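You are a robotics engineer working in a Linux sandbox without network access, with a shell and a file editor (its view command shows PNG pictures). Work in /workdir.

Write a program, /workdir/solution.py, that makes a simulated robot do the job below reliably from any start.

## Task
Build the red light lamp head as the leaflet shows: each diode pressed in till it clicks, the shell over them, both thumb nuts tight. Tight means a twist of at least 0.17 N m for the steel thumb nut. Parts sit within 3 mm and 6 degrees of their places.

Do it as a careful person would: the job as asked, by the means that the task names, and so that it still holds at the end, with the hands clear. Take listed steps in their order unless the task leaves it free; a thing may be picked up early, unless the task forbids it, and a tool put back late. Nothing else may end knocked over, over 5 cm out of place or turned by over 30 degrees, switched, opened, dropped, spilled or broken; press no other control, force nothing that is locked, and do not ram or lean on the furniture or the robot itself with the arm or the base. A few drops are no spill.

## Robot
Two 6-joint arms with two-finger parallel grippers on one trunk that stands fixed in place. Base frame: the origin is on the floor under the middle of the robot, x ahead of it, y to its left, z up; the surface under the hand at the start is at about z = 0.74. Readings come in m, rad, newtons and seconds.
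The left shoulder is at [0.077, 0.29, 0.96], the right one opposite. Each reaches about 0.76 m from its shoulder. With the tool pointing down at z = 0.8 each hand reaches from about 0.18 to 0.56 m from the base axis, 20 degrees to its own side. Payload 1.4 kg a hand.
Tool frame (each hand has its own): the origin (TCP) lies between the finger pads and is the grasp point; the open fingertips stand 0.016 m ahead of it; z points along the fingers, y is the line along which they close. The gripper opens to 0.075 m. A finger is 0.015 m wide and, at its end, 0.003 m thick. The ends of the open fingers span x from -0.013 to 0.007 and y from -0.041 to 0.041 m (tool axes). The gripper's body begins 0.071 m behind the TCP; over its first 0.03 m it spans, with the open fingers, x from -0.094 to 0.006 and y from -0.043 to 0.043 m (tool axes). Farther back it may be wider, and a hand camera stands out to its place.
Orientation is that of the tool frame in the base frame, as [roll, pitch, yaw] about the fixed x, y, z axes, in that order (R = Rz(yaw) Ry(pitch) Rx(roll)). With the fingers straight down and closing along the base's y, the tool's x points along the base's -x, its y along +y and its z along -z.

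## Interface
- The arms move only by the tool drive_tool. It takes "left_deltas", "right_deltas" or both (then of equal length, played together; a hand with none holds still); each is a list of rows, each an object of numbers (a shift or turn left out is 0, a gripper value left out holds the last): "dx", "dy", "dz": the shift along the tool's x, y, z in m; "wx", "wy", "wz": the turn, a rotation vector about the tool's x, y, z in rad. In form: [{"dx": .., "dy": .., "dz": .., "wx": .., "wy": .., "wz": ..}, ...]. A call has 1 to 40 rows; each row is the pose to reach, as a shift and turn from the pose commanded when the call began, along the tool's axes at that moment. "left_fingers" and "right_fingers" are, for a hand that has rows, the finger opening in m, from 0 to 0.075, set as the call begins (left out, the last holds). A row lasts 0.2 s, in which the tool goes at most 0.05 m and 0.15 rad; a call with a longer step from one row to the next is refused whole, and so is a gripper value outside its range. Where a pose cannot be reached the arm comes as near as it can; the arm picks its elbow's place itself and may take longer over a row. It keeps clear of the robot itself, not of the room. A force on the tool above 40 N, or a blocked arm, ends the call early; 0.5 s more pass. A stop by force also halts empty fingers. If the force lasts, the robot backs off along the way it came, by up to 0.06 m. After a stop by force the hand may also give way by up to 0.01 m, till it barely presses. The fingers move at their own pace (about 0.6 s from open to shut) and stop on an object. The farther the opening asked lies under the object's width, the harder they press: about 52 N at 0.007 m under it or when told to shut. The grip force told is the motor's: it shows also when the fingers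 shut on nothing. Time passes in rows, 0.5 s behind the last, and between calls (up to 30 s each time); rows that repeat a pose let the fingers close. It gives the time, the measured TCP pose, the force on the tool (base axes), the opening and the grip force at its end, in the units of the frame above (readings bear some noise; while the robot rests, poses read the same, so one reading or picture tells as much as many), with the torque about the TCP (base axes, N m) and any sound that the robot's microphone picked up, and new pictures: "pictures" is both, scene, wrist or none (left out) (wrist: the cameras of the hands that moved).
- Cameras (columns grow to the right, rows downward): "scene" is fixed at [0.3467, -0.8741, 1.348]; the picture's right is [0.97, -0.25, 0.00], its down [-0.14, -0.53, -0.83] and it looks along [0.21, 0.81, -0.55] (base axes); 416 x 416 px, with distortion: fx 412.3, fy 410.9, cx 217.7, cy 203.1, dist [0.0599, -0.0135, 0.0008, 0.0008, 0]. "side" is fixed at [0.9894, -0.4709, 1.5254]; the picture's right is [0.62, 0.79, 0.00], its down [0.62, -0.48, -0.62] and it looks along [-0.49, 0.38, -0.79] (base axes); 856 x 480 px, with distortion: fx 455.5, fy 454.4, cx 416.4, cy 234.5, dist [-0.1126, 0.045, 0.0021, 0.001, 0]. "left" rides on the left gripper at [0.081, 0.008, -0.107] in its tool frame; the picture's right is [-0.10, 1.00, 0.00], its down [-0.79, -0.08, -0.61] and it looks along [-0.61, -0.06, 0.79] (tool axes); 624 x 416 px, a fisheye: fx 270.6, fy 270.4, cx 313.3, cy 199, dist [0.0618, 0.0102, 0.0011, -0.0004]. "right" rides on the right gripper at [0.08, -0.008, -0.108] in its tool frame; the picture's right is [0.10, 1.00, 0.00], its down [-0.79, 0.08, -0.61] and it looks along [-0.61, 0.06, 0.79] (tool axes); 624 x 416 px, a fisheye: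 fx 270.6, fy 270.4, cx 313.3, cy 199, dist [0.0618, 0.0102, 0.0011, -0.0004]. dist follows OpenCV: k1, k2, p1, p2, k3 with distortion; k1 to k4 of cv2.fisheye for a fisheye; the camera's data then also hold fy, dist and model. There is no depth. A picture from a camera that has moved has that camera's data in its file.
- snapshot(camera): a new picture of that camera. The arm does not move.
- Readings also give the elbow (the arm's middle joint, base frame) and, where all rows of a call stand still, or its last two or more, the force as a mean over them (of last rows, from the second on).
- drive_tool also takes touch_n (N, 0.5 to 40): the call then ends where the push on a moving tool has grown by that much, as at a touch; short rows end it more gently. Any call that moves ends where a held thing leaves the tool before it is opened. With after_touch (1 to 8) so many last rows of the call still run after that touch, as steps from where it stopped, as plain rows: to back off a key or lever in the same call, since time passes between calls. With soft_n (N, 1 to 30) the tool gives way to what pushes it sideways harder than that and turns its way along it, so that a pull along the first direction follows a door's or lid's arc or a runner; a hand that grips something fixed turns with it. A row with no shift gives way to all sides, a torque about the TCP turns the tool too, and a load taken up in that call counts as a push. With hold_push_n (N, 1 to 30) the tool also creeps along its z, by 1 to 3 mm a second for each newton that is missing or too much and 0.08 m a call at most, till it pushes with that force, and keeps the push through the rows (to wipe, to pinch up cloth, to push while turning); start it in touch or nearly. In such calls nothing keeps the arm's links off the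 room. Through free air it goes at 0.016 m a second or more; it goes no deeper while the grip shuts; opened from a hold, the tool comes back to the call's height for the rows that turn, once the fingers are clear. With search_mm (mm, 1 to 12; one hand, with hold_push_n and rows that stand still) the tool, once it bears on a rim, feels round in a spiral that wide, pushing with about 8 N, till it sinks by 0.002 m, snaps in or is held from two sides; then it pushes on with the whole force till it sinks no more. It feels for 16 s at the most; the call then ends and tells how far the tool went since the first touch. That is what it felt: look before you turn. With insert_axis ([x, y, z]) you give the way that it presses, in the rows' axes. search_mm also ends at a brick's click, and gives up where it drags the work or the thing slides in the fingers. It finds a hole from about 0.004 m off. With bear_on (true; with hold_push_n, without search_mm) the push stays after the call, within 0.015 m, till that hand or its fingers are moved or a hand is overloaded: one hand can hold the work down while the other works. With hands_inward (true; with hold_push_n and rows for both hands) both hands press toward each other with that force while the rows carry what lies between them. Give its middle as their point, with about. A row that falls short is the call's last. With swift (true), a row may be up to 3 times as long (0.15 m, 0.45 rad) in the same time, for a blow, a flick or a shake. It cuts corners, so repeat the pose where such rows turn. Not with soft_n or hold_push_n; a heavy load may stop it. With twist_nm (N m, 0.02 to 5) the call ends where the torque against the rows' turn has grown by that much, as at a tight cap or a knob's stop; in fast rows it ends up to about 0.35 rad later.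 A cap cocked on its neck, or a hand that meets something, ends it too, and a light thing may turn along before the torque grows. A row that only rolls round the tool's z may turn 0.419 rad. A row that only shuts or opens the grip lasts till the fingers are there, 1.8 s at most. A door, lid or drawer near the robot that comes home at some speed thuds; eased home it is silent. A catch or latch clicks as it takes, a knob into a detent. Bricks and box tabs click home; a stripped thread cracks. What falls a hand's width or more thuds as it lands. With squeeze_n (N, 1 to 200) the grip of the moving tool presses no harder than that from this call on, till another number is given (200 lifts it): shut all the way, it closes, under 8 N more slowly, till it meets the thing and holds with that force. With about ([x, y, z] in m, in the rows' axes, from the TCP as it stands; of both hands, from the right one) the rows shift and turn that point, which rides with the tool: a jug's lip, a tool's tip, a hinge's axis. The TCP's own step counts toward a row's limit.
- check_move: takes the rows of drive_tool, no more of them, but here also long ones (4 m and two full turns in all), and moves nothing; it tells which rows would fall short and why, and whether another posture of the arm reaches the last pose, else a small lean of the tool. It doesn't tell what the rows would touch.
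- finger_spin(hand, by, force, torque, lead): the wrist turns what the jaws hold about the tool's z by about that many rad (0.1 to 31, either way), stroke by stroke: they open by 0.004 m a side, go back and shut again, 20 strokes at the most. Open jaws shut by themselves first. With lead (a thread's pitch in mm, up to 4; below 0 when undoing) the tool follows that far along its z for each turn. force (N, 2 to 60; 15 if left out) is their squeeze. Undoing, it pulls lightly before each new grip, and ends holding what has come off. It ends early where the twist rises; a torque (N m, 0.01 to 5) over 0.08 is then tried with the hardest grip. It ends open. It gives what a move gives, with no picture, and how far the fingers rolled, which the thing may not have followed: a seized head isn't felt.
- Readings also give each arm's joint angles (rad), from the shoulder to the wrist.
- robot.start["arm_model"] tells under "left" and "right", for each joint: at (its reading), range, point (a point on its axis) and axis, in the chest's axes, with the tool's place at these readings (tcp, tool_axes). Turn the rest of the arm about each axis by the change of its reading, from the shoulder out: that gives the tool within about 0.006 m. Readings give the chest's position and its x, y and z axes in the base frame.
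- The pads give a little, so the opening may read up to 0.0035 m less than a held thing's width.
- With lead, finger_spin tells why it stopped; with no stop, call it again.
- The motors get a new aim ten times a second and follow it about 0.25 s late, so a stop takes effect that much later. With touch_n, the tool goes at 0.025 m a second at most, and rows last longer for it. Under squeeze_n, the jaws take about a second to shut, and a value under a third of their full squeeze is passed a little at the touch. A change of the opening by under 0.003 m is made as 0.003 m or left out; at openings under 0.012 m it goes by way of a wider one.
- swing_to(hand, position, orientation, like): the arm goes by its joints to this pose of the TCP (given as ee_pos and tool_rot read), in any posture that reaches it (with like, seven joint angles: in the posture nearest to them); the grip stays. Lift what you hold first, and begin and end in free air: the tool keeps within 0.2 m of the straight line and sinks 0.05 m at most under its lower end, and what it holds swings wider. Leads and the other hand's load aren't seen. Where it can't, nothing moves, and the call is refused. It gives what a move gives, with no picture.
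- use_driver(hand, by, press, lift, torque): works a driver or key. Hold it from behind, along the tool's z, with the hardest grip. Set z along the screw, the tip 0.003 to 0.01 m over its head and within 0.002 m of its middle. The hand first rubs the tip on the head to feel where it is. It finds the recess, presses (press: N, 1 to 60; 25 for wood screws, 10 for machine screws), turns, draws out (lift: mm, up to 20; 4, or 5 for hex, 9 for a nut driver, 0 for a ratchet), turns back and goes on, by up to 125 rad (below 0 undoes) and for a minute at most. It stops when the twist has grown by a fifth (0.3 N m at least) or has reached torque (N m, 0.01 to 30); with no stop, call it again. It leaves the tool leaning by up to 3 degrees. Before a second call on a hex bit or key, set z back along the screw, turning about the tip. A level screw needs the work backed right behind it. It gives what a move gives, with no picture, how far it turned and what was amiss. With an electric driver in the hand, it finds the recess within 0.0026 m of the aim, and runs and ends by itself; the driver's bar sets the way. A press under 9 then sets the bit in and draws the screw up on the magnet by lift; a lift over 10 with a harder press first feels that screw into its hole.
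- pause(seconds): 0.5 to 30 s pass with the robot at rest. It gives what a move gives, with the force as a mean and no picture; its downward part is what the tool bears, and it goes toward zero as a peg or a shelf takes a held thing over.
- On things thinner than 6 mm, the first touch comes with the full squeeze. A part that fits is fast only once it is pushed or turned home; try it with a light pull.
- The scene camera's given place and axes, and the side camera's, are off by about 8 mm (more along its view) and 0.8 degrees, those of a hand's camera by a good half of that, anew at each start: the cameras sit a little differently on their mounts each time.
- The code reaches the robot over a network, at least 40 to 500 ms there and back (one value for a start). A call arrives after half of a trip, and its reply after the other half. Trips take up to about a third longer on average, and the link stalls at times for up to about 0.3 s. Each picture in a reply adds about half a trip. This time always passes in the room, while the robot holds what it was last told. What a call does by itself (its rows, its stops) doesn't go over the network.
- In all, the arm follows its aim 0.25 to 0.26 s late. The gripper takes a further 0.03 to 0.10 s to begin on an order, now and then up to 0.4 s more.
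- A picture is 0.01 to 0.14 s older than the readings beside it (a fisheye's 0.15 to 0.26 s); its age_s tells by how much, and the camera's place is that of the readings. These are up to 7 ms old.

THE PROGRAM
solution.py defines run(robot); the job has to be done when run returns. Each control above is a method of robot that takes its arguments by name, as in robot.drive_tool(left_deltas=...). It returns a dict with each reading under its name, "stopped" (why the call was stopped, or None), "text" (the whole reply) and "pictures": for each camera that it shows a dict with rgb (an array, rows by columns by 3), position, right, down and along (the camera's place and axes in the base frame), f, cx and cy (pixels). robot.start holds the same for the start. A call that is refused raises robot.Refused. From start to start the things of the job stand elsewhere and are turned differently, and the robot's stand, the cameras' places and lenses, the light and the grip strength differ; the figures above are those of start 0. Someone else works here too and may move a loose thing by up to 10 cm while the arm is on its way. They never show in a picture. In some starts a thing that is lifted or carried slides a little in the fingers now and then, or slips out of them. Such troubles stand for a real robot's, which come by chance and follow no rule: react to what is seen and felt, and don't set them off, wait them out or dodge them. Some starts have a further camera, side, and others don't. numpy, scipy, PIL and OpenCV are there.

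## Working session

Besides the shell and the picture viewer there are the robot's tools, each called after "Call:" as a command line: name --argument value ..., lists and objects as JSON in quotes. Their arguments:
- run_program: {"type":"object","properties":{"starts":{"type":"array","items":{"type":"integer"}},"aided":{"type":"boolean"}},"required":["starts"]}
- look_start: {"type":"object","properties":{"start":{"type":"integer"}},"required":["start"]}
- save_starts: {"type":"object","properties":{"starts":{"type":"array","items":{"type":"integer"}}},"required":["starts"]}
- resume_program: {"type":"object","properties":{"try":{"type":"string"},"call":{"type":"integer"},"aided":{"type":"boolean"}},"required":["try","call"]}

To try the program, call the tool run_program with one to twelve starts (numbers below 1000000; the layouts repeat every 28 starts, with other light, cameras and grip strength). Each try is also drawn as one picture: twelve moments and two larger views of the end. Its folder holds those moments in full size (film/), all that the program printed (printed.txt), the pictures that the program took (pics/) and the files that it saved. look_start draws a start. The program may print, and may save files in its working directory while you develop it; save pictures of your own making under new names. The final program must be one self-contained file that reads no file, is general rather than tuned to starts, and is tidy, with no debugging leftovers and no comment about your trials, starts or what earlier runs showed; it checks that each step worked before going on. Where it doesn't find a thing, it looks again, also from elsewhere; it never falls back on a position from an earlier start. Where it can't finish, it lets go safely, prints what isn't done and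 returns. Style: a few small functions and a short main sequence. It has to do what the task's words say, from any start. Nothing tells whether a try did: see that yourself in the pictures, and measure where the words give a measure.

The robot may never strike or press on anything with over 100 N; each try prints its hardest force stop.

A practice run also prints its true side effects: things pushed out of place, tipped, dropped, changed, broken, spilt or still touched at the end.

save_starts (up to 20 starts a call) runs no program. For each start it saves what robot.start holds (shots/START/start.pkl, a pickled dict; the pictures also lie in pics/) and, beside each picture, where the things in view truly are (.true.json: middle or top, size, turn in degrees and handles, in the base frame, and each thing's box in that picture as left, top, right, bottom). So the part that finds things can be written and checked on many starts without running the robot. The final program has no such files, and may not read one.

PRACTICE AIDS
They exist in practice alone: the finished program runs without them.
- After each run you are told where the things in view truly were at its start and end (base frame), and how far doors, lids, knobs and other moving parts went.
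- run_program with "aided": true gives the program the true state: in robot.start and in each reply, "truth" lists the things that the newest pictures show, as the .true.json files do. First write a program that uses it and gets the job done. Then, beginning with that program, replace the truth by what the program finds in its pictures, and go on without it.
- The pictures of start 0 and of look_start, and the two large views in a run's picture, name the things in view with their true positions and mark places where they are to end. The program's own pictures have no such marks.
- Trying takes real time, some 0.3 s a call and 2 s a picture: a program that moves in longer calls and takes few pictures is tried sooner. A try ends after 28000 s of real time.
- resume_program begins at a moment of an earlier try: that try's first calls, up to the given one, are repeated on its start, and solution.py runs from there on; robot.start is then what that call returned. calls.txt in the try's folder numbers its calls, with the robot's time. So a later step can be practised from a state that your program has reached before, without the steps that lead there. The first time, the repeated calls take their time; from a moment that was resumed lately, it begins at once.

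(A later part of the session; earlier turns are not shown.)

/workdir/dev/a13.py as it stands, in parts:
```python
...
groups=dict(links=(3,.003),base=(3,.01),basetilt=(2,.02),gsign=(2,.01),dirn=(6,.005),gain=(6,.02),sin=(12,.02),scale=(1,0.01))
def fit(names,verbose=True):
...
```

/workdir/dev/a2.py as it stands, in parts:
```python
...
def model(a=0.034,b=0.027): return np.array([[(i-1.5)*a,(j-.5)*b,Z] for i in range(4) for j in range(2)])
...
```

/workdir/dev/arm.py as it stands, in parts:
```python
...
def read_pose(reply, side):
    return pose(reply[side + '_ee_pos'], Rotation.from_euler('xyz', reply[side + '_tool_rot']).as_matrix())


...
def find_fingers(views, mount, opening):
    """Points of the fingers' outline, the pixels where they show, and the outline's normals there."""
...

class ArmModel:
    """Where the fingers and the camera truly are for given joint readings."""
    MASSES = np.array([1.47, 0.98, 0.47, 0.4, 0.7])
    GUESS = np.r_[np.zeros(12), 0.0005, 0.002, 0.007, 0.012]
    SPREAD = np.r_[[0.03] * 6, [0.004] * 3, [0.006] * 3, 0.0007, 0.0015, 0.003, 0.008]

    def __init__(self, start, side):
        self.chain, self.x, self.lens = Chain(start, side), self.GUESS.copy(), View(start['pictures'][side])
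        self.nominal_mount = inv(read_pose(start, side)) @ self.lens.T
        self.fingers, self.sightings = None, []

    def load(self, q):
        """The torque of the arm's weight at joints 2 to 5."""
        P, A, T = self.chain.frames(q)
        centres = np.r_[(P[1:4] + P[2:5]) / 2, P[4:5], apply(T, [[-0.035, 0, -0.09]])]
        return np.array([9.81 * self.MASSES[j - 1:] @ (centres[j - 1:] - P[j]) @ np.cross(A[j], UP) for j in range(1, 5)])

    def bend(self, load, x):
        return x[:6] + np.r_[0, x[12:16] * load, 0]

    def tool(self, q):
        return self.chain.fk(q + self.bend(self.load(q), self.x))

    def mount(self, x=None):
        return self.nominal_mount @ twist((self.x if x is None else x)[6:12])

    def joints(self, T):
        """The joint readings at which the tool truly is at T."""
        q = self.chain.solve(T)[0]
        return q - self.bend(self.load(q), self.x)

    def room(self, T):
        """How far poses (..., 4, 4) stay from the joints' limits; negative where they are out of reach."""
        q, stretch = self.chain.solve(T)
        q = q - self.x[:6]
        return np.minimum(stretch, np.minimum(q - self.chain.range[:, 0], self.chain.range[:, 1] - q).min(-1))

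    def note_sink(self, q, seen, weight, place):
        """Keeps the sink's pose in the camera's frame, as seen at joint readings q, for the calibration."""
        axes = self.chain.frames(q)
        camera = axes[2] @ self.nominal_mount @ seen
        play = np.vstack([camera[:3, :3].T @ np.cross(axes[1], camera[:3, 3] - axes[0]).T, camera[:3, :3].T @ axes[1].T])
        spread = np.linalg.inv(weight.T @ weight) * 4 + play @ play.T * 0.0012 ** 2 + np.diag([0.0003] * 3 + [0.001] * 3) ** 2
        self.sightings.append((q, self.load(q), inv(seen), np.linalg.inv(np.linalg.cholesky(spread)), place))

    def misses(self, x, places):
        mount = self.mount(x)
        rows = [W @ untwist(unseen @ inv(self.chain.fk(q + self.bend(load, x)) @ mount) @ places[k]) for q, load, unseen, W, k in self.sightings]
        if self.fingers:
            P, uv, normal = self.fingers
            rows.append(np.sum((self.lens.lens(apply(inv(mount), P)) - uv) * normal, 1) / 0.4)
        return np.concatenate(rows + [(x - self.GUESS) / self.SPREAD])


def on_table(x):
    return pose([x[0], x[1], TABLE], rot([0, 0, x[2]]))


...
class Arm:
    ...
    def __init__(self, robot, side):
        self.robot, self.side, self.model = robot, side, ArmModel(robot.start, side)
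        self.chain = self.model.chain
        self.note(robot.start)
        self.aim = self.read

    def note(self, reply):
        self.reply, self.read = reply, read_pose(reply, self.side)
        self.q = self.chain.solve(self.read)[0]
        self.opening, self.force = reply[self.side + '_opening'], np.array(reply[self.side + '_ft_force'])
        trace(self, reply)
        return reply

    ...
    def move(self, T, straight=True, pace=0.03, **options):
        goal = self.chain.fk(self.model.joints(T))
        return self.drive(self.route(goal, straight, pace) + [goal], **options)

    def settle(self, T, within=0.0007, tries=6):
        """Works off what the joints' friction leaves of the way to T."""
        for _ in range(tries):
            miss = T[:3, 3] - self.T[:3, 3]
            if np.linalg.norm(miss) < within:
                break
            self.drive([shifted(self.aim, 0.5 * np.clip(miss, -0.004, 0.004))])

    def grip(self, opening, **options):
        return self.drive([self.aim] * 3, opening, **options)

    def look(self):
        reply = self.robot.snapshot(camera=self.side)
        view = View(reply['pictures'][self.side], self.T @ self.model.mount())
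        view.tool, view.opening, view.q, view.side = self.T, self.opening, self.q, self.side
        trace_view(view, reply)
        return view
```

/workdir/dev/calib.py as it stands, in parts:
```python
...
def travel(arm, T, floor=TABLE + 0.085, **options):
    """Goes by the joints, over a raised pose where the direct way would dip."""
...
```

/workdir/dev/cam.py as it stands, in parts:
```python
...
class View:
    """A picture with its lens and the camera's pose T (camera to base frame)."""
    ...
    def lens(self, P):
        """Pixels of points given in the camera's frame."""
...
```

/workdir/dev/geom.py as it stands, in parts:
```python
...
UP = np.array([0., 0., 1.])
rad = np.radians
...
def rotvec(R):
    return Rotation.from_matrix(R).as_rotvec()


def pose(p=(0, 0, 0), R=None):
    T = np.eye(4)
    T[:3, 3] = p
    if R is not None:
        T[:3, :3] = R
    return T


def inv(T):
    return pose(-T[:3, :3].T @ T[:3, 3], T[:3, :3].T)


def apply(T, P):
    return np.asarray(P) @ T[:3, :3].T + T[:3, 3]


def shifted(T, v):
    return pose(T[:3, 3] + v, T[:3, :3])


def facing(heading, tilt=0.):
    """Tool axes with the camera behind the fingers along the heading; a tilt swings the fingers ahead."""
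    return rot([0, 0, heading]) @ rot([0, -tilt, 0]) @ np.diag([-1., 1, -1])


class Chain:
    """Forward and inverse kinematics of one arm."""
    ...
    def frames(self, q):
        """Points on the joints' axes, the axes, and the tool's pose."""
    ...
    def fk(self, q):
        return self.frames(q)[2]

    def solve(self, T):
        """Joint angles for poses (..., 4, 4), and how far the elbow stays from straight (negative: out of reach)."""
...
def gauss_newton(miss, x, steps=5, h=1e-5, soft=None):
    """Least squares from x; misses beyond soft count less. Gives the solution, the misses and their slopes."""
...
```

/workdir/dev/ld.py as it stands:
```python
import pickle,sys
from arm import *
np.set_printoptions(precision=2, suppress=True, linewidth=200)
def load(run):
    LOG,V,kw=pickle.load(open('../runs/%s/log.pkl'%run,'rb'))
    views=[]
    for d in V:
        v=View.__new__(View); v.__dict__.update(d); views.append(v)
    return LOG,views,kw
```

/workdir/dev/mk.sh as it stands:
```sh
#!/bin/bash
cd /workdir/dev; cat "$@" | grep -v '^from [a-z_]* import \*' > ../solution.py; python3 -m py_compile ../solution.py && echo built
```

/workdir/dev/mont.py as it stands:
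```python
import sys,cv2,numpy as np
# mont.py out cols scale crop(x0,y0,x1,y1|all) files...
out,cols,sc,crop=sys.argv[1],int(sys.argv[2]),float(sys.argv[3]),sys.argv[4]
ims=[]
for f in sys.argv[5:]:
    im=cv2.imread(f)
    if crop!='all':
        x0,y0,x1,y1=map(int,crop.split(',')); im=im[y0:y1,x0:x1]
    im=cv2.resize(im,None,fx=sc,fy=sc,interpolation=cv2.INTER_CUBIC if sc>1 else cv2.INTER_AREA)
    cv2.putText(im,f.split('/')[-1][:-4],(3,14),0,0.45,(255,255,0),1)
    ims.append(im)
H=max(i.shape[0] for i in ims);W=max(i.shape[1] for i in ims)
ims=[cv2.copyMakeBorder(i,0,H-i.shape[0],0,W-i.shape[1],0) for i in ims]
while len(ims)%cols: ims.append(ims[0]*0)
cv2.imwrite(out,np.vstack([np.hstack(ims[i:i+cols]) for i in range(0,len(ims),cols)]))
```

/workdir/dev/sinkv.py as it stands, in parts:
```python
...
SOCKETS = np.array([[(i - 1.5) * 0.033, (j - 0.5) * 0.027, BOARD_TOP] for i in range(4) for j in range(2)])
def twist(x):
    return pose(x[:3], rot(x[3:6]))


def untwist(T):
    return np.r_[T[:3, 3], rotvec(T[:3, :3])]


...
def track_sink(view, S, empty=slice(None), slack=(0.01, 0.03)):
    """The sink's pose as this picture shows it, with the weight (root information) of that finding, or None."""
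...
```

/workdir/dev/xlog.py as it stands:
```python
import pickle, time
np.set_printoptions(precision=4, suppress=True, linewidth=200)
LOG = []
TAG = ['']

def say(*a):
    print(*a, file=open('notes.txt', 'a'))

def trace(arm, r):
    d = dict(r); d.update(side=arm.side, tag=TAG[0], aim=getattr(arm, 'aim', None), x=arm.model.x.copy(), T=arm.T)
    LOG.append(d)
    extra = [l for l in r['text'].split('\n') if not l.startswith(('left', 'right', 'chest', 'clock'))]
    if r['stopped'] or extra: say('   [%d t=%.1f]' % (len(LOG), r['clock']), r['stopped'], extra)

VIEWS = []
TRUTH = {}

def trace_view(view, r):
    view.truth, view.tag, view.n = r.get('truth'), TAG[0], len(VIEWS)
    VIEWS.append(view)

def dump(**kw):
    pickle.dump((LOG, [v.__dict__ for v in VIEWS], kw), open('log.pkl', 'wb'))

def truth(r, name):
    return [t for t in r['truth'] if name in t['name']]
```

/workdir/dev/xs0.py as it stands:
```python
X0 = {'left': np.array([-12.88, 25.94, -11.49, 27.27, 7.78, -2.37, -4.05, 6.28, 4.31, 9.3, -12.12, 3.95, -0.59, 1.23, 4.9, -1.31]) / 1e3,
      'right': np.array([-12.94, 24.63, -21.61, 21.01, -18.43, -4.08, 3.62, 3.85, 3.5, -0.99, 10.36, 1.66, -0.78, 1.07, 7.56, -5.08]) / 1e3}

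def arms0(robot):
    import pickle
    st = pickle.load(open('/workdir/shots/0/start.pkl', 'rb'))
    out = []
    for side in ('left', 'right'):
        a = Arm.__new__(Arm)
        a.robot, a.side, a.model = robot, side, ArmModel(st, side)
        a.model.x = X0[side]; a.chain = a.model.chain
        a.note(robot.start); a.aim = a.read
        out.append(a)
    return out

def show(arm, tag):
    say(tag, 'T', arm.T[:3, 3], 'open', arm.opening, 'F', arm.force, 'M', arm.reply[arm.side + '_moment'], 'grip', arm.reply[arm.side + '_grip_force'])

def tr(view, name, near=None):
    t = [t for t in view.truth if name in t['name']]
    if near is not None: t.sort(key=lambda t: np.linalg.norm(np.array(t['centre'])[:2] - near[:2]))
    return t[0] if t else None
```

```bash
cd /workdir/dev && cat > a14.py <<'E'
from a13 import *
groups['base']=(3,.02)
fit(['base','dirn'])
for n in ('links','basetilt','gsign','gain','sin','scale'): fit(['base','dirn',n],n not in('sin',))
E
time python3 a14.py; python3 -c "
import pickle
for s in (2,7,19,3):
    st=pickle.load(open('../shots/%d/start.pkl'%s,'rb')); print(st['chest position'],st['chest axes'],st['arm_model']['left']['point'][0],st['arm_model']['right']['point'][0])"
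```

```text
['base', 'dirn'] [ 43.  47.  45.  47.  61. 136.  96. 194.] 669
[[  0.55   1.17   5.88  13.53 -11.28  -1.57  -1.3   -1.06  -0.29   0.02  -0.72  -0.16  -0.3 ]
 [  0.88   1.7    7.08  13.11   7.18  -1.74  -5.    -2.03  -0.42  -0.01  -0.19  -0.41  -0.1 ]
 [  0.61   1.02   6.29  14.51 -12.46  -2.98  -3.17  -2.08  -0.24  -0.24   0.4   -0.38   0.34]
 [  0.61   1.96   8.73   9.94   5.83  -0.41  -4.14  -1.97  -0.48  -0.11  -0.    -0.88  -0.64]
 [  0.33   1.73   7.77  13.33  -4.13   3.32  -0.37  -1.07  -0.51   0.27   0.68  -0.4    0.18]
 [  0.99   1.99   5.97   7.69   6.49   1.31  -4.93  -0.69  -0.88  -0.29  -0.56   0.76  -0.68]
 [  0.63   1.53   5.35   5.41   2.13   0.12  -7.29  -1.49  -0.28   0.51   0.83  -0.48   0.43]
 [  0.4    2.22  10.69  -2.25  14.83  -5.88  -5.42  -1.9   -0.75  -0.44  -0.06  -0.82   0.4 ]]
['base', 'dirn', 'links'] [ 42.  46.  44.  47.  61. 134.  95. 178.] 646
[[  0.43   1.28   6.52  12.7  -11.63  -1.25  -1.86  -1.16  -0.32  -0.06  -0.9   -0.18  -0.39   0.97  -0.2    0.96]
 [  0.9    1.64   6.65  14.     7.46  -1.67  -5.12  -2.01  -0.37   0.09  -0.12  -0.38  -0.09  -0.39  -0.08  -0.71]
 [  0.7    1.11   6.58  14.18 -12.63  -2.85  -2.64  -2.09  -0.24  -0.25   0.37  -0.37   0.35  -0.04   0.37   0.35]
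 [  0.63   1.95   8.56  10.32   5.77  -0.47  -4.07  -1.98  -0.47  -0.09  -0.02  -0.88  -0.64  -0.17   0.15  -0.41]
 [  0.4    1.84   8.09  12.85  -4.44   3.57   0.35  -1.1   -0.47   0.3    0.71  -0.43   0.18  -0.11   0.46   0.24]
 [  0.63   1.82   6.1    7.7    7.96   2.21  -5.23  -0.69  -0.76   0.01  -0.43   0.81  -0.71  -0.66  -1.93   0.03]
 [  0.38   1.6    5.94   4.66   2.28  -0.17  -8.67  -1.53  -0.31   0.46   0.74  -0.51   0.45   0.96  -1.02   1.26]
 [  0.55   1.86   8.16   3.76  16.26  -4.92  -5.44  -1.79  -0.29   0.51   0.67  -0.48   0.52  -3.37  -0.32  -4.85]]
['base', 'dirn', 'basetilt'] [ 39.  46.  44.  46.  54. 124.  72. 178.] 604
[[  0.47   1.36   5.95  13.82 -11.48  -1.55  -1.03  -1.13  -0.16   0.16  -0.57  -0.24  -0.23   0.24  -7.05]
 [  0.85   1.68   6.92  14.79   6.96  -1.78  -5.35  -2.    -0.42   0.02  -0.17  -0.33  -0.13   2.42  -3.7 ]
 [  0.54   1.1    6.43  16.23 -12.85  -2.98  -3.2   -2.07  -0.22  -0.17   0.42  -0.41   0.18  -2.81  -5.89]
 [  0.57   1.88   8.57  11.51   5.64  -0.46  -4.03  -1.93  -0.5   -0.11  -0.02  -0.86  -0.62   0.65  -4.18]
 [  0.38   1.78   7.64  11.62  -4.22   3.13  -0.87  -1.17  -0.5    0.19   0.65  -0.42  -0.09   6.53  -3.57]
 [  0.87   1.96   5.84  15.14   5.    -0.45  -5.77  -0.65  -1.    -0.03  -0.49   0.81  -1.11  10.   -18.37]
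 [  0.48   1.56   6.35  13.69   1.44   0.94  -8.62  -1.81  -0.03   0.66   0.75  -0.75  -0.04  -5.31 -21.1 ]
 [  0.31   2.36  10.18   5.93  14.26  -6.52  -6.63  -1.72  -0.67  -0.58  -0.01   0.     0.35   3.14 -23.73]]
['base', 'dirn', 'gsign'] [ 40.  42.  44.  42.  60. 136.  95. 184.] 643
[[  0.64   1.25   6.22   8.66 -11.21  -2.    -1.24  -1.23  -0.22   0.1   -0.63   0.52  -0.37  -0.41   2.25]
 [  0.85   1.33   6.28   9.84   7.48  -2.37  -4.18  -2.01  -0.5   -0.17  -0.12  -0.05  -0.14   1.47   1.33]
 [  0.6    1.1    6.62  12.2  -12.5   -2.99  -2.85  -2.12  -0.23  -0.25   0.35  -0.42   0.32  -0.05   0.6 ]
 [  0.59   1.49   6.82  11.1    5.84  -0.47  -4.18  -2.03  -0.35   0.29   0.27  -0.84  -0.65   1.77  -0.35]
 [  0.33   1.62   7.17  11.68  -4.1    3.37  -0.34  -1.04  -0.52   0.25   0.68  -0.28   0.18   0.56   0.64]
 [  0.99   1.99   5.97   7.56   6.51   1.31  -4.96  -0.69  -0.88  -0.29  -0.56   0.76  -0.68   3.11   0.05]
 [  0.64   1.54   5.44   1.92   1.99  -0.06  -6.98  -1.55  -0.25   0.49   0.86   0.01   0.3    0.15   1.45]
 [  0.3    1.77   8.09   2.71  15.28  -7.33  -4.8   -1.85  -0.86  -0.76   0.41  -1.01   0.38   3.36  -1.21]]
['base', 'dirn', 'gain'] [ 42.  45.  43.  44.  59. 129.  88. 180.] 629
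[[  0.36   1.29   6.77  11.83 -10.81  -1.91  -1.22  -1.19  -0.36  -0.06  -0.88  -0.18  -0.75   2.93   2.59   0.63   1.79  -0.66   0.97]
 [  0.42   1.6    8.41  12.18   7.93  -1.41  -4.99  -2.11  -0.39   0.05  -0.17  -0.41  -0.27   1.96   2.78  -1.5    1.06  -0.53   0.42]
 [  0.24   1.47   6.74  12.31 -12.13  -3.2   -4.    -2.1   -0.41  -0.28   0.34  -0.29   0.11   0.55   6.9    2.43   1.67  -2.93   0.39]
 [  0.46   1.76   8.13  12.64   6.49   0.22  -5.02  -2.2   -0.39  -0.01   0.05  -1.03  -0.94   4.4    0.43  -2.63  -1.78   3.52   0.64]
 [  0.43   1.55   7.29  11.3   -3.54   3.11  -0.84  -1.29  -0.52   0.24   0.65  -0.52  -0.07   5.36  -1.43  -2.13  -2.15  -0.05   0.31]
 [  0.27   2.12   7.46  13.09   8.29   2.68  -5.03  -0.71  -0.7   -0.06  -0.84   0.77  -0.74   2.58  -0.78  -5.82   7.95   6.05  -0.12]
 [  0.13   1.93   6.74  10.35   3.85  -1.19  -9.74  -1.86  -0.33   0.4    0.63  -1.02   0.23   8.44   8.31   1.03   5.14   5.05   0.57]
 [  0.66   2.1   11.38  11.83  13.36  -6.36  -3.07  -1.88  -0.08   0.08   0.1   -0.67  -0.06  -5.6   -9.89   0.25   7.13  14.77   1.41]]
['base', 'dirn', 'sin'] [ 41.  42.  40.  41.  56. 126.  75. 162.] 584
['base', 'dirn', 'scale'] [ 42.  46.  45.  47.  61. 135.  96. 188.] 659
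[[  0.58   1.37   6.03  13.5  -11.12  -1.72  -1.97  -1.19  -0.33  -0.07  -0.79  -0.18  -0.34  -3.08]
 [  0.86   1.63   6.98  13.39   7.1   -1.79  -4.68  -2.    -0.34   0.1   -0.13  -0.35  -0.1    1.45]
 [  0.64   1.08   6.28  14.54 -12.39  -3.02  -3.45  -2.08  -0.26  -0.25   0.39  -0.37   0.35  -0.71]
 [  0.61   1.96   8.73   9.93   5.84  -0.41  -4.16  -1.97  -0.49  -0.12  -0.01  -0.88  -0.64  -0.08]
 [  0.34   1.8    7.85  12.83  -4.09   3.31  -0.86  -1.12  -0.5    0.24   0.63  -0.45   0.18  -1.59]
 [  0.81   1.83   5.97   7.77   6.     0.56  -3.63  -0.68  -0.74   0.    -0.41   0.82  -0.69   4.12]
 [  0.67   1.62   5.51   5.28   2.23  -0.05  -7.97  -1.51  -0.31   0.46   0.77  -0.53   0.42  -1.9 ]
 [  0.21   1.89  10.04  -0.84  14.36  -6.28  -3.43  -1.73  -0.26   0.26   0.46  -0.07   0.44   9.71]]
[0.0, -0.0001, 0.96] [[1.0, -0.0002, 0.0], [0.0002, 1.0, 0.0], [0.0, 0.0, 1.0]] [0.06, 0.3, -0.0409] [0.06, -0.3, -0.0409]
[-0.0, -0.0001, 0.9601] [[1.0, 0.0, 0.0], [0.0, 1.0, 0.0], [0.0, 0.0, 1.0]] [0.06, 0.3, -0.0409] [0.06, -0.3, -0.0409]
[-0.0001, 0.0001, 0.96] [[1.0, -0.0002, 0.0], [0.0002, 1.0, 0.0], [0.0, 0.0, 1.0]] [0.06, 0.3, -0.0409] [0.06, -0.3, -0.0409]
[0.0001, -0.0001, 0.9601] [[1.0, -0.0002, 0.0], [0.0002, 1.0, 0.0], [0.0, 0.0, 1.0]] [0.06, 0.3, -0.0409] [0.06, -0.3, -0.0409]
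real	0m23.457s
user	0m23.586s
sys	0m0.056s
```

```bash
cd /workdir/dev && python3 - <<'E'
s=open('arm.py').read()
a=s.index("class ArmModel:");b=s.index("def on_table(")
s=s[:a]+'''class ArmModel:
    """Where the fingers and the camera truly are for given joint readings.

    Its unknowns x: the joints' zeros (6), the camera's seat (6), the joints' give (4), the shoulder's place and lean (5).
    """
    MASSES = np.array([1.47, 0.98, 0.47, 0.4, 0.7])
    GUESS = np.r_[np.zeros(12), 0.0006, 0.0016, 0.007, 0.012, np.zeros(5)]
    SPREAD = np.r_[[0.03] * 6, [0.004] * 3, [0.006] * 3, 0.0003, 0.0004, 0.0015, 0.003, 0.012, 0.004, 0.005, 0.006, 0.012]
    PLAY = np.array([0.0016, 0.0004, 0, 0, 0.0004, 0])

    def __init__(self, start, side):
        self.chain, self.x, self.lens = Chain(start, side), self.GUESS.copy(), View(start['pictures'][side])
        self.nominal_mount = inv(read_pose(start, side)) @ self.lens.T
        self.fingers, self.sightings = None, []

    def load(self, q):
        """The torque of the arm's weight at joints 2 to 5."""
        P, A, T = self.chain.frames(q)
        centres = np.r_[(P[1:4] + P[2:5]) / 2, P[4:5], apply(T, [[-0.035, 0, -0.09]])]
        return np.array([9.81 * self.MASSES[j - 1:] @ (centres[j - 1:] - P[j]) @ np.cross(A[j], UP) for j in range(1, 5)])

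    def bend(self, load, x):
        return x[:6] + np.r_[0, x[12:16] * load, 0]

    def shoulder(self, x):
        return pose(self.chain.base) @ twist(np.r_[x[16:21], 0]) @ pose(-self.chain.base)

    def tool(self, q):
        return self.shoulder(self.x) @ self.chain.fk(q + self.bend(self.load(q), self.x))

    def mount(self, x=None):
        return self.nominal_mount @ twist((self.x if x is None else x)[6:12])

    def joints(self, T):
        """The joint readings at which the tool truly is at T."""
        q = self.chain.solve(inv(self.shoulder(self.x)) @ T)[0]
        return q - self.bend(self.load(q - self.x[:6]), self.x)

    def room(self, T):
        """How far poses (..., 4, 4) stay from the joints' limits; negative where they are out of reach."""
        q, stretch = self.chain.solve(inv(self.shoulder(self.x)) @ T)
        q = q - self.x[:6]
        return np.minimum(stretch - self.x[2], np.minimum(q - self.chain.range[:, 0], self.chain.range[:, 1] - q).min(-1))

    def note_sink(self, q, seen, weight, place):
        """Keeps the sink's pose in the camera's frame, as seen at joint readings q, for the calibration."""
        axes = self.chain.frames(q)
        camera = axes[2] @ self.nominal_mount @ seen
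        play = np.vstack([camera[:3, :3].T @ np.cross(axes[1], camera[:3, 3] - axes[0]).T, camera[:3, :3].T @ axes[1].T])
        spread = np.linalg.inv(weight.T @ weight) * 3 + play @ play.T * 0.0007 ** 2 + np.diag([0.0002] * 3 + [0.001] * 3) ** 2
        self.sightings.append((q, self.load(q), inv(seen), np.linalg.inv(np.linalg.cholesky(spread)), place))

    def misses(self, x, places):
        mount, back = self.mount(x), inv(self.shoulder(x))
        rows = [W @ untwist(unseen @ inv(self.chain.fk(q + self.bend(load, x)) @ mount) @ back @ places[k]) for q, load, unseen, W, k in self.sightings]
        if self.fingers:
            P, uv, normal = self.fingers
            rows.append(np.sum((self.lens.lens(apply(inv(mount), P)) - uv) * normal, 1) / 0.4)
        return np.concatenate(rows + [(x - self.GUESS) / self.SPREAD])


'''+s[b:]
s=s.replace("""        self.chain = self.model.chain
        self.note(robot.start)
""","""        self.chain = self.model.chain
        self.q = self.chain.solve(read_pose(robot.start, side))[0]
        self.note(robot.start)
""")
s=s.replace("""        self.q = self.chain.solve(self.read)[0]
        self.opening""","""        motors = self.chain.solve(self.read)[0]
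        self.q = np.clip(self.q, motors - self.model.PLAY, motors + self.model.PLAY)
        self.opening""")
open('arm.py','w').write(s)
E
cat > a15.py <<'E'
from ld import *
c=pickle.load(open('cal.pkl','rb'))
rng=np.random.default_rng(0)
for s in (2,7,19,3):
    S,st,rows=c[s]
    st=pickle.load(open('../shots/%d/start.pkl'%s,'rb'))
    for side in('left','right'):
        m=ArmModel(st,side); ch=m.chain; q=ch.solve(read_pose(st,side))[0]
        for r in rows:
            if r['side']!=side: continue
            mo=ch.solve(r['T'])[0]; q=np.clip(q,mo-m.PLAY,mo+m.PLAY)
            m.note_sink(q,r['C'],r['W'],0)
        v=View(st['pictures'][side]); m.fingers=find_fingers([v],m.nominal_mount,0.075)
        allS=m.sightings
        full,left,_=gauss_newton(lambda x:m.misses(x,[S]),m.GUESS,4,soft=3)
        m.x=full; Ts=[]
        while len(Ts)<60:
            T=pose(rng.uniform([0.25,-0.1,0.76],[0.6,0.3,0.8])*[1,ch.sign,1],facing(rng.uniform(-2.6,2.6),rng.uniform(-0.6,0.9)))
            if m.room(T)>0.05: Ts.append(T)
        qs=[m.joints(T) for T in Ts]; ref=np.array([m.tool(q)[:3,3] for q in qs]); out=[]
        for n in (8,12):
            e=[]
            for k in range(4):
                m.sightings=[allS[i] for i in rng.permutation(len(allS))[:n]]
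                m.x=gauss_newton(lambda x:m.misses(x,[S]),m.GUESS,4,soft=3)[0]
                e.append(np.array([m.tool(q)[:3,3] for q in qs])-ref)
            out.append(np.sqrt((np.concatenate(e)**2).mean(0))*1e3)
        print(s,side,'rms',left[:156].std().round(2),np.abs(left[:156]).max().round(1),out,full[16:]*1e3, 'inv',np.abs(ref-np.array(Ts)[:,:3,3]).max()*1e3)
E
python3 a15.py
cat > a16.py <<'E'
from ld import *
LOG,V,kw=load('008_start0')
st=LOG[0]; t=[t for t in st['truth'] if 'sink' in t['name']][0]
S0=on_table([*t['centre'][:2], rad(t['yaw'])]); X={}
for side in ('left','right'):
    m=ArmModel(st,side); own=[v for v in V if v.side==side and v.tag=='cal']; q=m.chain.solve(read_pose(st,side))[0]
    for v in own:
        q=np.clip(q,v.q-m.PLAY,v.q+m.PLAY)
        v.T=m.tool(v.q)@m.mount(); f=track_sink(v,S0); m.note_sink(q,inv(v.T)@f[0],f[1],0)
    m.fingers=find_fingers(own,m.nominal_mount,0.075)
    m.x,left,J=gauss_newton(lambda x:m.misses(x,[S0]),m.x,4,soft=3); X[side]=m.x
    print(side,(left**2).sum(),m.x*1e3)
    if side=='left':
        for v in load('012_start0')[1][:6]+load('011_start0')[1][3:7]:
            t=[t for t in v.truth if t['name']=='red diode' and t['centre'][2]>0.78]
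            if t: print(apply(inv(m.tool(v.q)),np.array(t[0]['centre']))*1e3)
pickle.dump(X,open('x0.pkl','wb'))
E
python3 a16.py
```

```text
2 left rms 0.78 2.9 [array([0.72, 0.41, 0.6 ]), array([0.32, 0.42, 0.42])] [-11.78  -0.68   1.41   4.23  -2.42] inv 0.07082775001171493
2 right rms 0.81 3.1 [array([0.36, 0.45, 0.31]), array([0.45, 0.41, 0.24])] [ 6.32 -2.29 -3.69 -0.85 -2.  ] inv 0.080785126077898
7 left rms 0.85 3.2 [array([0.96, 0.82, 0.58]), array([0.63, 0.63, 0.72])] [-13.25  -2.82  -0.64  -1.54  -4.23] inv 0.07561437853231823
7 right rms 0.78 2.4 [array([0.84, 0.41, 0.61]), array([0.35, 0.24, 0.22])] [ 5.9  -1.41 -2.28 -1.51 -2.38] inv 0.08248111826636428
19 left rms 0.99 4.3 [array([0.59, 0.56, 0.61]), array([0.36, 0.31, 0.46])] [-4.45  3.3   0.69 12.    6.42] inv 0.08802522114215172
19 right rms 1.88 16.3 [array([0.65, 0.48, 0.79]), array([0.97, 0.66, 0.63])] [  5.01   0.49  -4.55   5.9  -12.13] inv 0.0778578238652683
3 left rms 1.3 8.4 [array([0.6 , 0.32, 0.46]), array([0.62, 0.5 , 0.4 ])] [  1.22   1.54  -4.34  -0.44 -14.5 ] inv 0.06059164207972145
3 right rms 2.27 15.9 [array([1.08, 0.69, 1.38]), array([1.  , 0.8 , 1.12])] [ 14.2   -5.65  -4.78  -1.95 -18.51] inv 0.08191790341949279
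left 96.71165500141666 [  6.48  10.4  -10.69  40.65   2.12  11.94  -5.36   6.04   4.24   7.08  -3.36   4.25   0.28   1.6    6.51  13.51   9.56   5.41  -5.61   2.1  -15.14]
[-0.51 -1.64 19.22]
[-2.07 -1.36 19.96]
[-1.11 -1.74 19.32]
[-3.06 -0.04 18.45]
[-1.96 -0.25 18.83]
[ 0.96 -2.9  18.37]
[ 2.88 -0.47 20.92]
[-2.9   6.11 20.41]
[-5.26  6.42 19.98]
[-2.44  0.37 18.97]
right 90.18021660285159 [ -8.69  -1.69 -11.14  23.43 -19.27  -1.84   3.98   3.86   3.34  -1.54   7.99   1.81   0.39   1.59   8.18  13.29   3.71  -0.39  -2.05  -1.88  -0.53]
```

```bash
cd /workdir/dev && cat > a12.py <<'E'
from ld import *
np.set_printoptions(precision=4)
LOG,V,kw=load('011_start0')
for d in LOG[16:28]:
    s=d['side']
    print(s,d['clock'],d['T'][:3,3],d['aim'][:3,3]-read_pose(d,s)[:3,3],d[s+'_ft_force'],d[s+'_moment'],d['left_joint angles'],d['stopped'],len(d['text'].split('\n')))
for v in V[3:7]:
    print([t['centre'] for t in v.truth if t['name']=='red diode' and t['centre'][2]>0.78], v.tool[:3,3])
print(LOG[19]['text'])
E
python3 a12.py
```

```text
left 60.4 [ 0.3307 -0.0408  0.8667] [-0.0156 -0.0107 -0.0042] [7.7, 4.0, -0.1] [-0.3, 0.44, 0.07] [0.974, 0.225, 0.0, 2.358, -0.463, 1.742, 0.058] None 20
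left 62.2 [ 0.3374 -0.0532  0.8439] [-0.0217  0.0012 -0.0223] [3.2, 9.0, 9.3] [-0.67, 0.42, -0.11] [0.974, 0.356, 0.0, 2.4, -0.726, 1.731, 0.065] None 20
left 64.0 [ 0.3372 -0.0553  0.8217] [-0.0214  0.0031 -0.0272] [2.5, 10.6, 8.9] [-1.0, 0.5, -0.14] [0.972, 0.45, 0.0, 2.419, -0.853, 1.723, 0.086] None 20
left 65.0 [ 0.3178 -0.0512  0.8021] [-0.0044  0.0011 -0.0089] [0.3, -0.1, 1.0] [-0.04, -0.05, 0.03] [0.984, 0.464, 0.0, 2.431, -0.799, 1.669, 0.065] None 20
left 65.9 [ 0.3117 -0.0484  0.7936] [ 0.0004 -0.0018 -0.0022] [-0.7, 1.5, 0.3] [0.0, -0.01, 0.03] [0.988, 0.475, 0.0, 2.435, -0.782, 1.655, 0.058] None 20
left 66.8 [ 0.3135 -0.0497  0.7943] [ 0.0004 -0.0021 -0.0019] [0.8, 0.9, 0.3] [0.01, -0.01, -0.01] [0.984, 0.475, 0.0, 2.424, -0.77, 1.649, 0.052] None 20
left 67.8 [ 0.3146 -0.0512  0.7945] [ 0.0002 -0.0016 -0.0015] [-0.6, 0.8, 0.8] [-0.04, 0.0, 0.01] [0.984, 0.478, 0.0, 2.417, -0.768, 1.649, 0.052] None 20
left 68.7 [ 0.3142 -0.0512  0.7944] [ 0.001  -0.0018 -0.0009] [-0.5, 0.0, 0.7] [-0.02, -0.01, 0.0] [0.984, 0.478, 0.0, 2.416, -0.763, 1.649, 0.052] None 20
left 69.6 [ 0.3152 -0.0517  0.795 ] [ 0.0006 -0.0016 -0.001 ] [-0.1, 0.7, 0.2] [0.03, 0.0, 0.0] [0.983, 0.476, 0.0, 2.412, -0.757, 1.648, 0.051] None 20
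left 76.2 [ 0.3181 -0.0585  0.7804] [-0.0018  0.0047  0.0129] [0.5, 0.6, -0.1] [-0.01, 0.0, 0.02] [0.99, 0.607, 0.0, 2.456, -1.045, 1.655, 0.049] stopped in row 5 (left hand): the held thing left the tool; the commanded pose is now the measured one 24
left 90.8 [ 0.323  -0.056   0.7781] [-0.0048 -0.0027  0.002 ] [-0.3, 0.4, 11.8] [1.52, 1.27, -0.02] [0.981, 0.656, 0.0, 2.477, -1.168, 1.665, 0.056] None 23
left 93.5 [ 0.3241 -0.0566  0.7799] [-0.0011  0.0005 -0.0018] [-0.1, -0.7, -0.4] [0.0, 0.01, 0.02] [0.979, 0.654, 0.0, 2.475, -1.169, 1.665, 0.054] None 23
[[0.467, 0.136, 0.826]] [0.4639 0.152  0.839 ]
[[0.35, -0.048, 0.856]] [ 0.3307 -0.0408  0.8667]
[[0.358, -0.062, 0.837]] [ 0.3374 -0.0532  0.8439]
[[0.329, -0.063, 0.784]] [ 0.3152 -0.0517  0.795 ]
clock: 65.0
left_ee_pos: [0.3155, -0.0603, 0.815]
left_tool_rot: [-3.128, 1.049, 2.286]
left_ft_force: [0.3, -0.1, 1.0]
left_moment: [-0.04, -0.05, 0.03]
left_opening: 0.0147
left_grip_force: 30.3
left_joint angles: [0.984, 0.464, 0.0, 2.431, -0.799, 1.669, 0.065]
left_elbow: [0.1357, 0.185, 1.196]
right_ee_pos: [0.3482, -0.1373, 0.8327]
right_tool_rot: [-3.101, 0.321, -2.079]
right_ft_force: [0.9, -0.1, -1.5]
right_moment: [-0.01, -0.01, -0.01]
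right_opening: 0.075
right_grip_force: 0.0
right_joint angles: [0.515, 0.257, 0.0, 2.143, 0.443, 1.442, -0.522]
right_elbow: [0.136, -0.2571, 1.215]
left joints allow a turn about the tool's z of: [2.094, -0.698]
chest position: [-0.0001, 0.0001, 0.9601]
chest axes: [[1.0, 0.0, 0.0], [0.0, 1.0, 0.0], [0.0, 0.0, 1.0]]
```

```bash
cd /workdir/dev && python3 - <<'E'
s=open('xs0.py').read()
s=s[s.index("def arms0"):].replace("a.model.x = X0[side]; a.chain = a.model.chain","a.model.x = pickle.load(open('/workdir/dev/x0.pkl', 'rb'))[side]; a.chain = a.model.chain; a.q = a.chain.solve(read_pose(robot.start, side))[0]")
open('xs0.py','w').write(s)
s=open('xlog.py').read()
s=s.replace("('left', 'right', 'chest', 'clock')","('left', 'right', 'chest', 'clock', 'taken')")
open('xlog.py','w').write(s)
E
cat > x7.py <<'E'
def run(robot):
    L, R = arms0(robot)
    a = np.array([np.cos(rad(74)), np.sin(rad(74)), 0])
    base = np.array([0.46, 0.14, 0.748]) - a * 0.005
    Rg = facing(rad(74), rad(-38))
    corner = base + a * 0.002 + UP * 0.0
    G = pose(corner - Rg @ [0.0065, 0, 0.016], Rg)
    travel(L, shifted(G, UP * 0.06), fingers=0.03)
    L.move(shifted(G, UP * 0.02), pace=0.015); L.settle(shifted(G, UP * 0.02))
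    L.move(G, pace=0.007); L.settle(G); show(L, 'at'); L.look()
    L.grip(0); show(L, 'grip')
    L.move(shifted(G, UP * 0.06), pace=0.015); show(L, 'lift'); v = L.look(); t = tr(v, 'red', L.T[:3, 3]); say(t, apply(inv(L.T), np.array(t['centre'])), apply(inv(G), base + a * 0.005))
    S = on_table([0.343, -0.059, rad(40)])
    sock = apply(S, SOCKETS[3])
    Ri = facing(rad(-50), rad(52))
    hand = apply(inv(G), base)
    I = pose(sock - Ri @ hand, Ri)
    travel(L, shifted(I, UP * 0.06))
    L.move(shifted(I, UP * 0.035), pace=0.015); v = L.look(); f = track_sink(v, S); say('sink', untwist(inv(S) @ f[0]))
    L.move(shifted(I, UP * 0.012), pace=0.01); L.settle(shifted(I, UP * 0.012)); show(L, 'over'); v = L.look(); t = tr(v, 'red', L.T[:3, 3]); say(t, sock)
    err = (np.array(t['centre']) - sock - (L.T[:3, 3] - I[:3, 3])) * [1, 1, 0]; say('err', err)
    I = shifted(I, -err)
    def rep(tag):
        v = L.look(); t = tr(v, 'red', L.T[:3, 3])
        say(tag, 'T-I', S[:3, :3].T @ (L.T[:3, 3] - I[:3, 3]) * 1e3, 'tilt', np.degrees(S[:3, :3].T @ rotvec(L.T[:3, :3] @ Ri.T)), 'F', L.force, 'true', S[:3, :3].T @ (t['centre'] - sock) * 1e3, t['tilt'])
    np.set_printoptions(precision=1)
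    for dy in (0, 2, -2, 3.5, -3.5):
        J = shifted(I, S[:3, 1] * dy / 1000)
        L.move(shifted(J, UP * 0.011), pace=0.005); L.settle(shifted(J, UP * 0.011), 0.0005); rep('hover %g' % dy)
        for dz in (6, 3, 0, -3):
            L.move(shifted(J, UP * dz / 1000), pace=0.002); rep('  dz %g' % dz)
    dump()
E
./mk.sh geom.py cam.py sinkv.py arm.py calib.py xlog.py xs0.py x7.py
```

```text
built
```

Call:
resume_program --try "010_start0" --call 22 --aided true

```text
start 0: the program ran to its end; ended at 128 s after 97 calls; force stops 0; side effects: rl diode is still touched; picture: runs/013_start0/film.png
truly, at the start (base frame, m): lamp heat sink middle [0.477, -0.133, 0.767], turned 15.0 degrees; lamp shell middle [0.55, -0.342, 0.751], turned 0.0 degrees; red diode middle [0.416, 0.026, 0.748], turned -159.0 degrees; black diode middle [0.539, -0.003, 0.756], turned 38.0 degrees; black diode middle [0.451, 0.103, 0.752], turned -85.0 degrees; red diode middle [0.46, 0.14, 0.748], turned 74.0 degrees; red diode middle [0.571, 0.13, 0.748], turned -66.0 degrees; black diode middle [0.468, -0.004, 0.756], turned -147.0 degrees; black diode middle [0.614, 0.027, 0.759], turned -90.0 degrees; red diode middle [0.614, 0.073, 0.759], turned -90.0 degrees; steel thumb nut middle [0.587, -0.412, 0.751], turned 17.0 degrees; steel thumb nut middle [0.485, -0.262, 0.747], turned -152.0 degrees; diode tray middle [0.545, 0.05, 0.746], turned -90.0 degrees; shell tray middle [0.55, -0.37, 0.746], turned -90.0 degrees
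truly, at the end (base frame, m): lamp heat sink middle [0.341, -0.057, 0.767], turned 39.0 degrees; lamp shell middle [0.55, -0.342, 0.751], turned 0.0 degrees; red diode middle [0.416, 0.026, 0.748], turned -159.0 degrees; black diode middle [0.539, -0.003, 0.756], turned 38.0 degrees; black diode middle [0.451, 0.103, 0.752], turned -85.0 degrees; red diode middle [0.323, -0.061, 0.78], turned 129.0 degrees; red diode middle [0.571, 0.13, 0.748], turned -66.0 degrees; black diode middle [0.468, -0.004, 0.756], turned -147.0 degrees; black diode middle [0.614, 0.027, 0.759], turned -90.0 degrees; red diode middle [0.614, 0.073, 0.759], turned -90.0 degrees; steel thumb nut middle [0.587, -0.412, 0.751], turned 17.0 degrees; steel thumb nut middle [0.485, -0.262, 0.747], turned -152.0 degrees; diode tray middle [0.545, 0.05, 0.746], turned -90.0 degrees; shell tray middle [0.55, -0.37, 0.746], turned -90.0 degrees
```

```bash
cd /workdir && cat runs/013_start0/notes.txt | sed 's/  */ /g'; python3 dev/mont.py v/m.png 7 2 260,110,400,220 $(ls runs/013_start0/pics/*.png | grep -v 000_ | tail -28)
```

```text
at T [0.4633 0.1517 0.7572] open 0.0297 F [-1.5 -0.1 0.6] M [-0.03, 0.0, 0.0] grip 0.0
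grip T [0.4633 0.1517 0.7572] open 0.0145 F [-0.5 -0.2 0.3] M [0.02, -0.01, 0.0] grip 52.7
lift T [0.4649 0.1514 0.8169] open 0.0145 F [ 0.2 -0.7 -1.4] M [0.0, 0.03, 0.02] grip 52.0
{'name': 'red diode', 'centre': [0.462, 0.14, 0.807], 'size': [0.016, 0.016, 0.025], 'yaw': -6.0, 'tilt': 90, 'foot_top_z': [0.799, 0.815]} [ 0.0033 -0.0004 0.015 ] [ 0.0041 -0. 0.0142]
sink [ 0. -0.0007 -0.0005 0.0017 0.0019 0.0073]
over T [ 0.3159 -0.0526 0.7939] open 0.0145 F [-0.6 0.9 -0.7] M [-0.04, -0.02, -0.01] grip 51.6
{'name': 'red diode', 'centre': [0.324, -0.062, 0.787], 'size': [0.016, 0.016, 0.025], 'yaw': 130.0, 'tilt': 1, 'foot_top_z': [0.774, 0.8]} [ 0.3217 -0.0593 0.765 ]
err [ 0.0025 -0.0028 0. ]
hover 0 T-I [ 0.1 0. 11.7] tilt [-0.5 -0.4 -0.2] F [-0.3 0.4 0.7] true [ 0.4 -0. 22. ] 1
 dz 6 T-I [0.3 1.1 5.6] tilt [-0.3 -0.4 -0.1] F [ 0.4 -0.2 0.8] true [ 0.3 1.4 16. ] 1
 dz 3 T-I [0.4 0.6 4.2] tilt [-0.7 -0.4 -0.1] F [0. 0.6 2.3] true [ 0.3 1.4 15. ] 0
 dz 0 T-I [ 0. -1.1 2.5] tilt [-1.2 -0.4 -0.1] F [-2.1 3.1 6.3] true [-0.2 -0.8 13. ] 1
 dz -3 T-I [-0.3 -1.9 1.8] tilt [-1.7 -0.4 -0.2] F [-5. 5.7 10.7] true [ 0.5 -1.4 14. ] 2
hover 2 T-I [-0.2 1.6 11.2] tilt [-0.5 -0.5 -0.2] F [-0.1 -0.1 0.7] true [ 0.2 2.8 21. ] 4
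 dz 6 T-I [0.2 4.2 6.6] tilt [-0.3 -0.5 -0.2] F [-0.4 1. 0.8] true [ 0.7 5. 17. ] 4
 dz 3 T-I [-0.2 3.2 4. ] tilt [-0.5 -0.5 -0.3] F [-0.1 -0.2 1.1] true [ 0. 4.2 15. ] 4
 dz 0 T-I [-0. 1.6 3.4] tilt [-1.1 -0.4 -0.1] F [0.4 0.3 2.5] true [ 0.3 1.4 14. ] 1
 dz -3 T-I [-0.3 -0.6 2. ] tilt [-1.6 -0.4 -0.1] F [-2.5 2.7 4.8] true [-0.2 -0.8 13. ] 1
hover -2 T-I [-0.4 -1.8 11.3] tilt [-0.5 -0.5 -0.2] F [-0.3 0.7 0.5] true [-0.2 -0.8 22. ] 1
 dz 6 T-I [-0.2 -0.7 6.4] tilt [-0.4 -0.5 -0.2] F [0.6 0.4 0.6] true [ 0.4 -0. 17. ] 1
 dz 3 T-I [-0.2 -1.3 4.3] tilt [-0.5 -0.5 -0.2] F [-0.1 0.6 1. ] true [-0.2 -0.8 15. ] 1
 dz 0 T-I [-0.1 -2. 3.3] tilt [-1. -0.4 -0.1] F [-3.2 4.3 9.3] true [ 0.5 -1.4 15. ] 2
 dz -3 T-I [-0.2 -4.1 2.7] tilt [-1.7 -0.4 -0.1] F [-3.2 6. 8. ] true [ 0. -3.6 15. ] 8
hover 3.5 T-I [-0.4 3.1 10.6] tilt [-0.5 -0.5 -0.3] F [-0.3 0.2 1. ] true [ 0.7 5. 22. ] 10
 dz 6 T-I [-0.3 4.3 6.4] tilt [-0.4 -0.5 -0.3] F [ 0.1 -0.2 -0.2] true [ 0.6 6.4 17. ] 10
 dz 3 T-I [-0.6 4.3 3.8] tilt [-0.6 -0.5 -0.4] F [ 0.3 -0.1 1.8] true [ 0.6 6.4 15. ] 10
 dz 0 T-I [-0.6 1.8 2.8] tilt [-1.3 -0.4 -0.2] F [0. 0.2 4.1] true [ 0.2 2.8 14. ] 7
 dz -3 T-I [-0.7 1.3 1.5] tilt [-1.7 -0.4 -0.2] F [ 0.3 -0.7 1.6] true [ 0.2 2.8 14. ] 7
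hover -3.5 T-I [-0.3 -2.7 10.2] tilt [-0.4 -0.5 -0.3] F [ 0.2 0.8 -1.5] true [ 0.5 -1.4 21. ] 9
 dz 6 T-I [-0.2 -2. 6.4] tilt [-0.4 -0.5 -0.3] F [-0.3 0.3 0.4] true [ 0.4 -0. 17. ] 9
 dz 3 T-I [-0.1 -2.3 4. ] tilt [-0.4 -0.4 -0.2] F [-1.2 1.2 2. ] true [ 0.5 -1.4 15. ] 8
 dz 0 T-I [ 0.2 -2.7 3. ] tilt [-0.7 -0.5 -0.1] F [-4.3 5.2 8. ] true [ 0.5 -1.4 15. ] 9
 dz -3 T-I [ 0. -4.5 2.1] tilt [-1.4 -0.4 -0.2] F [-4.7 6. 10.4] true [-0.1 -2.2 15. ] 15
```

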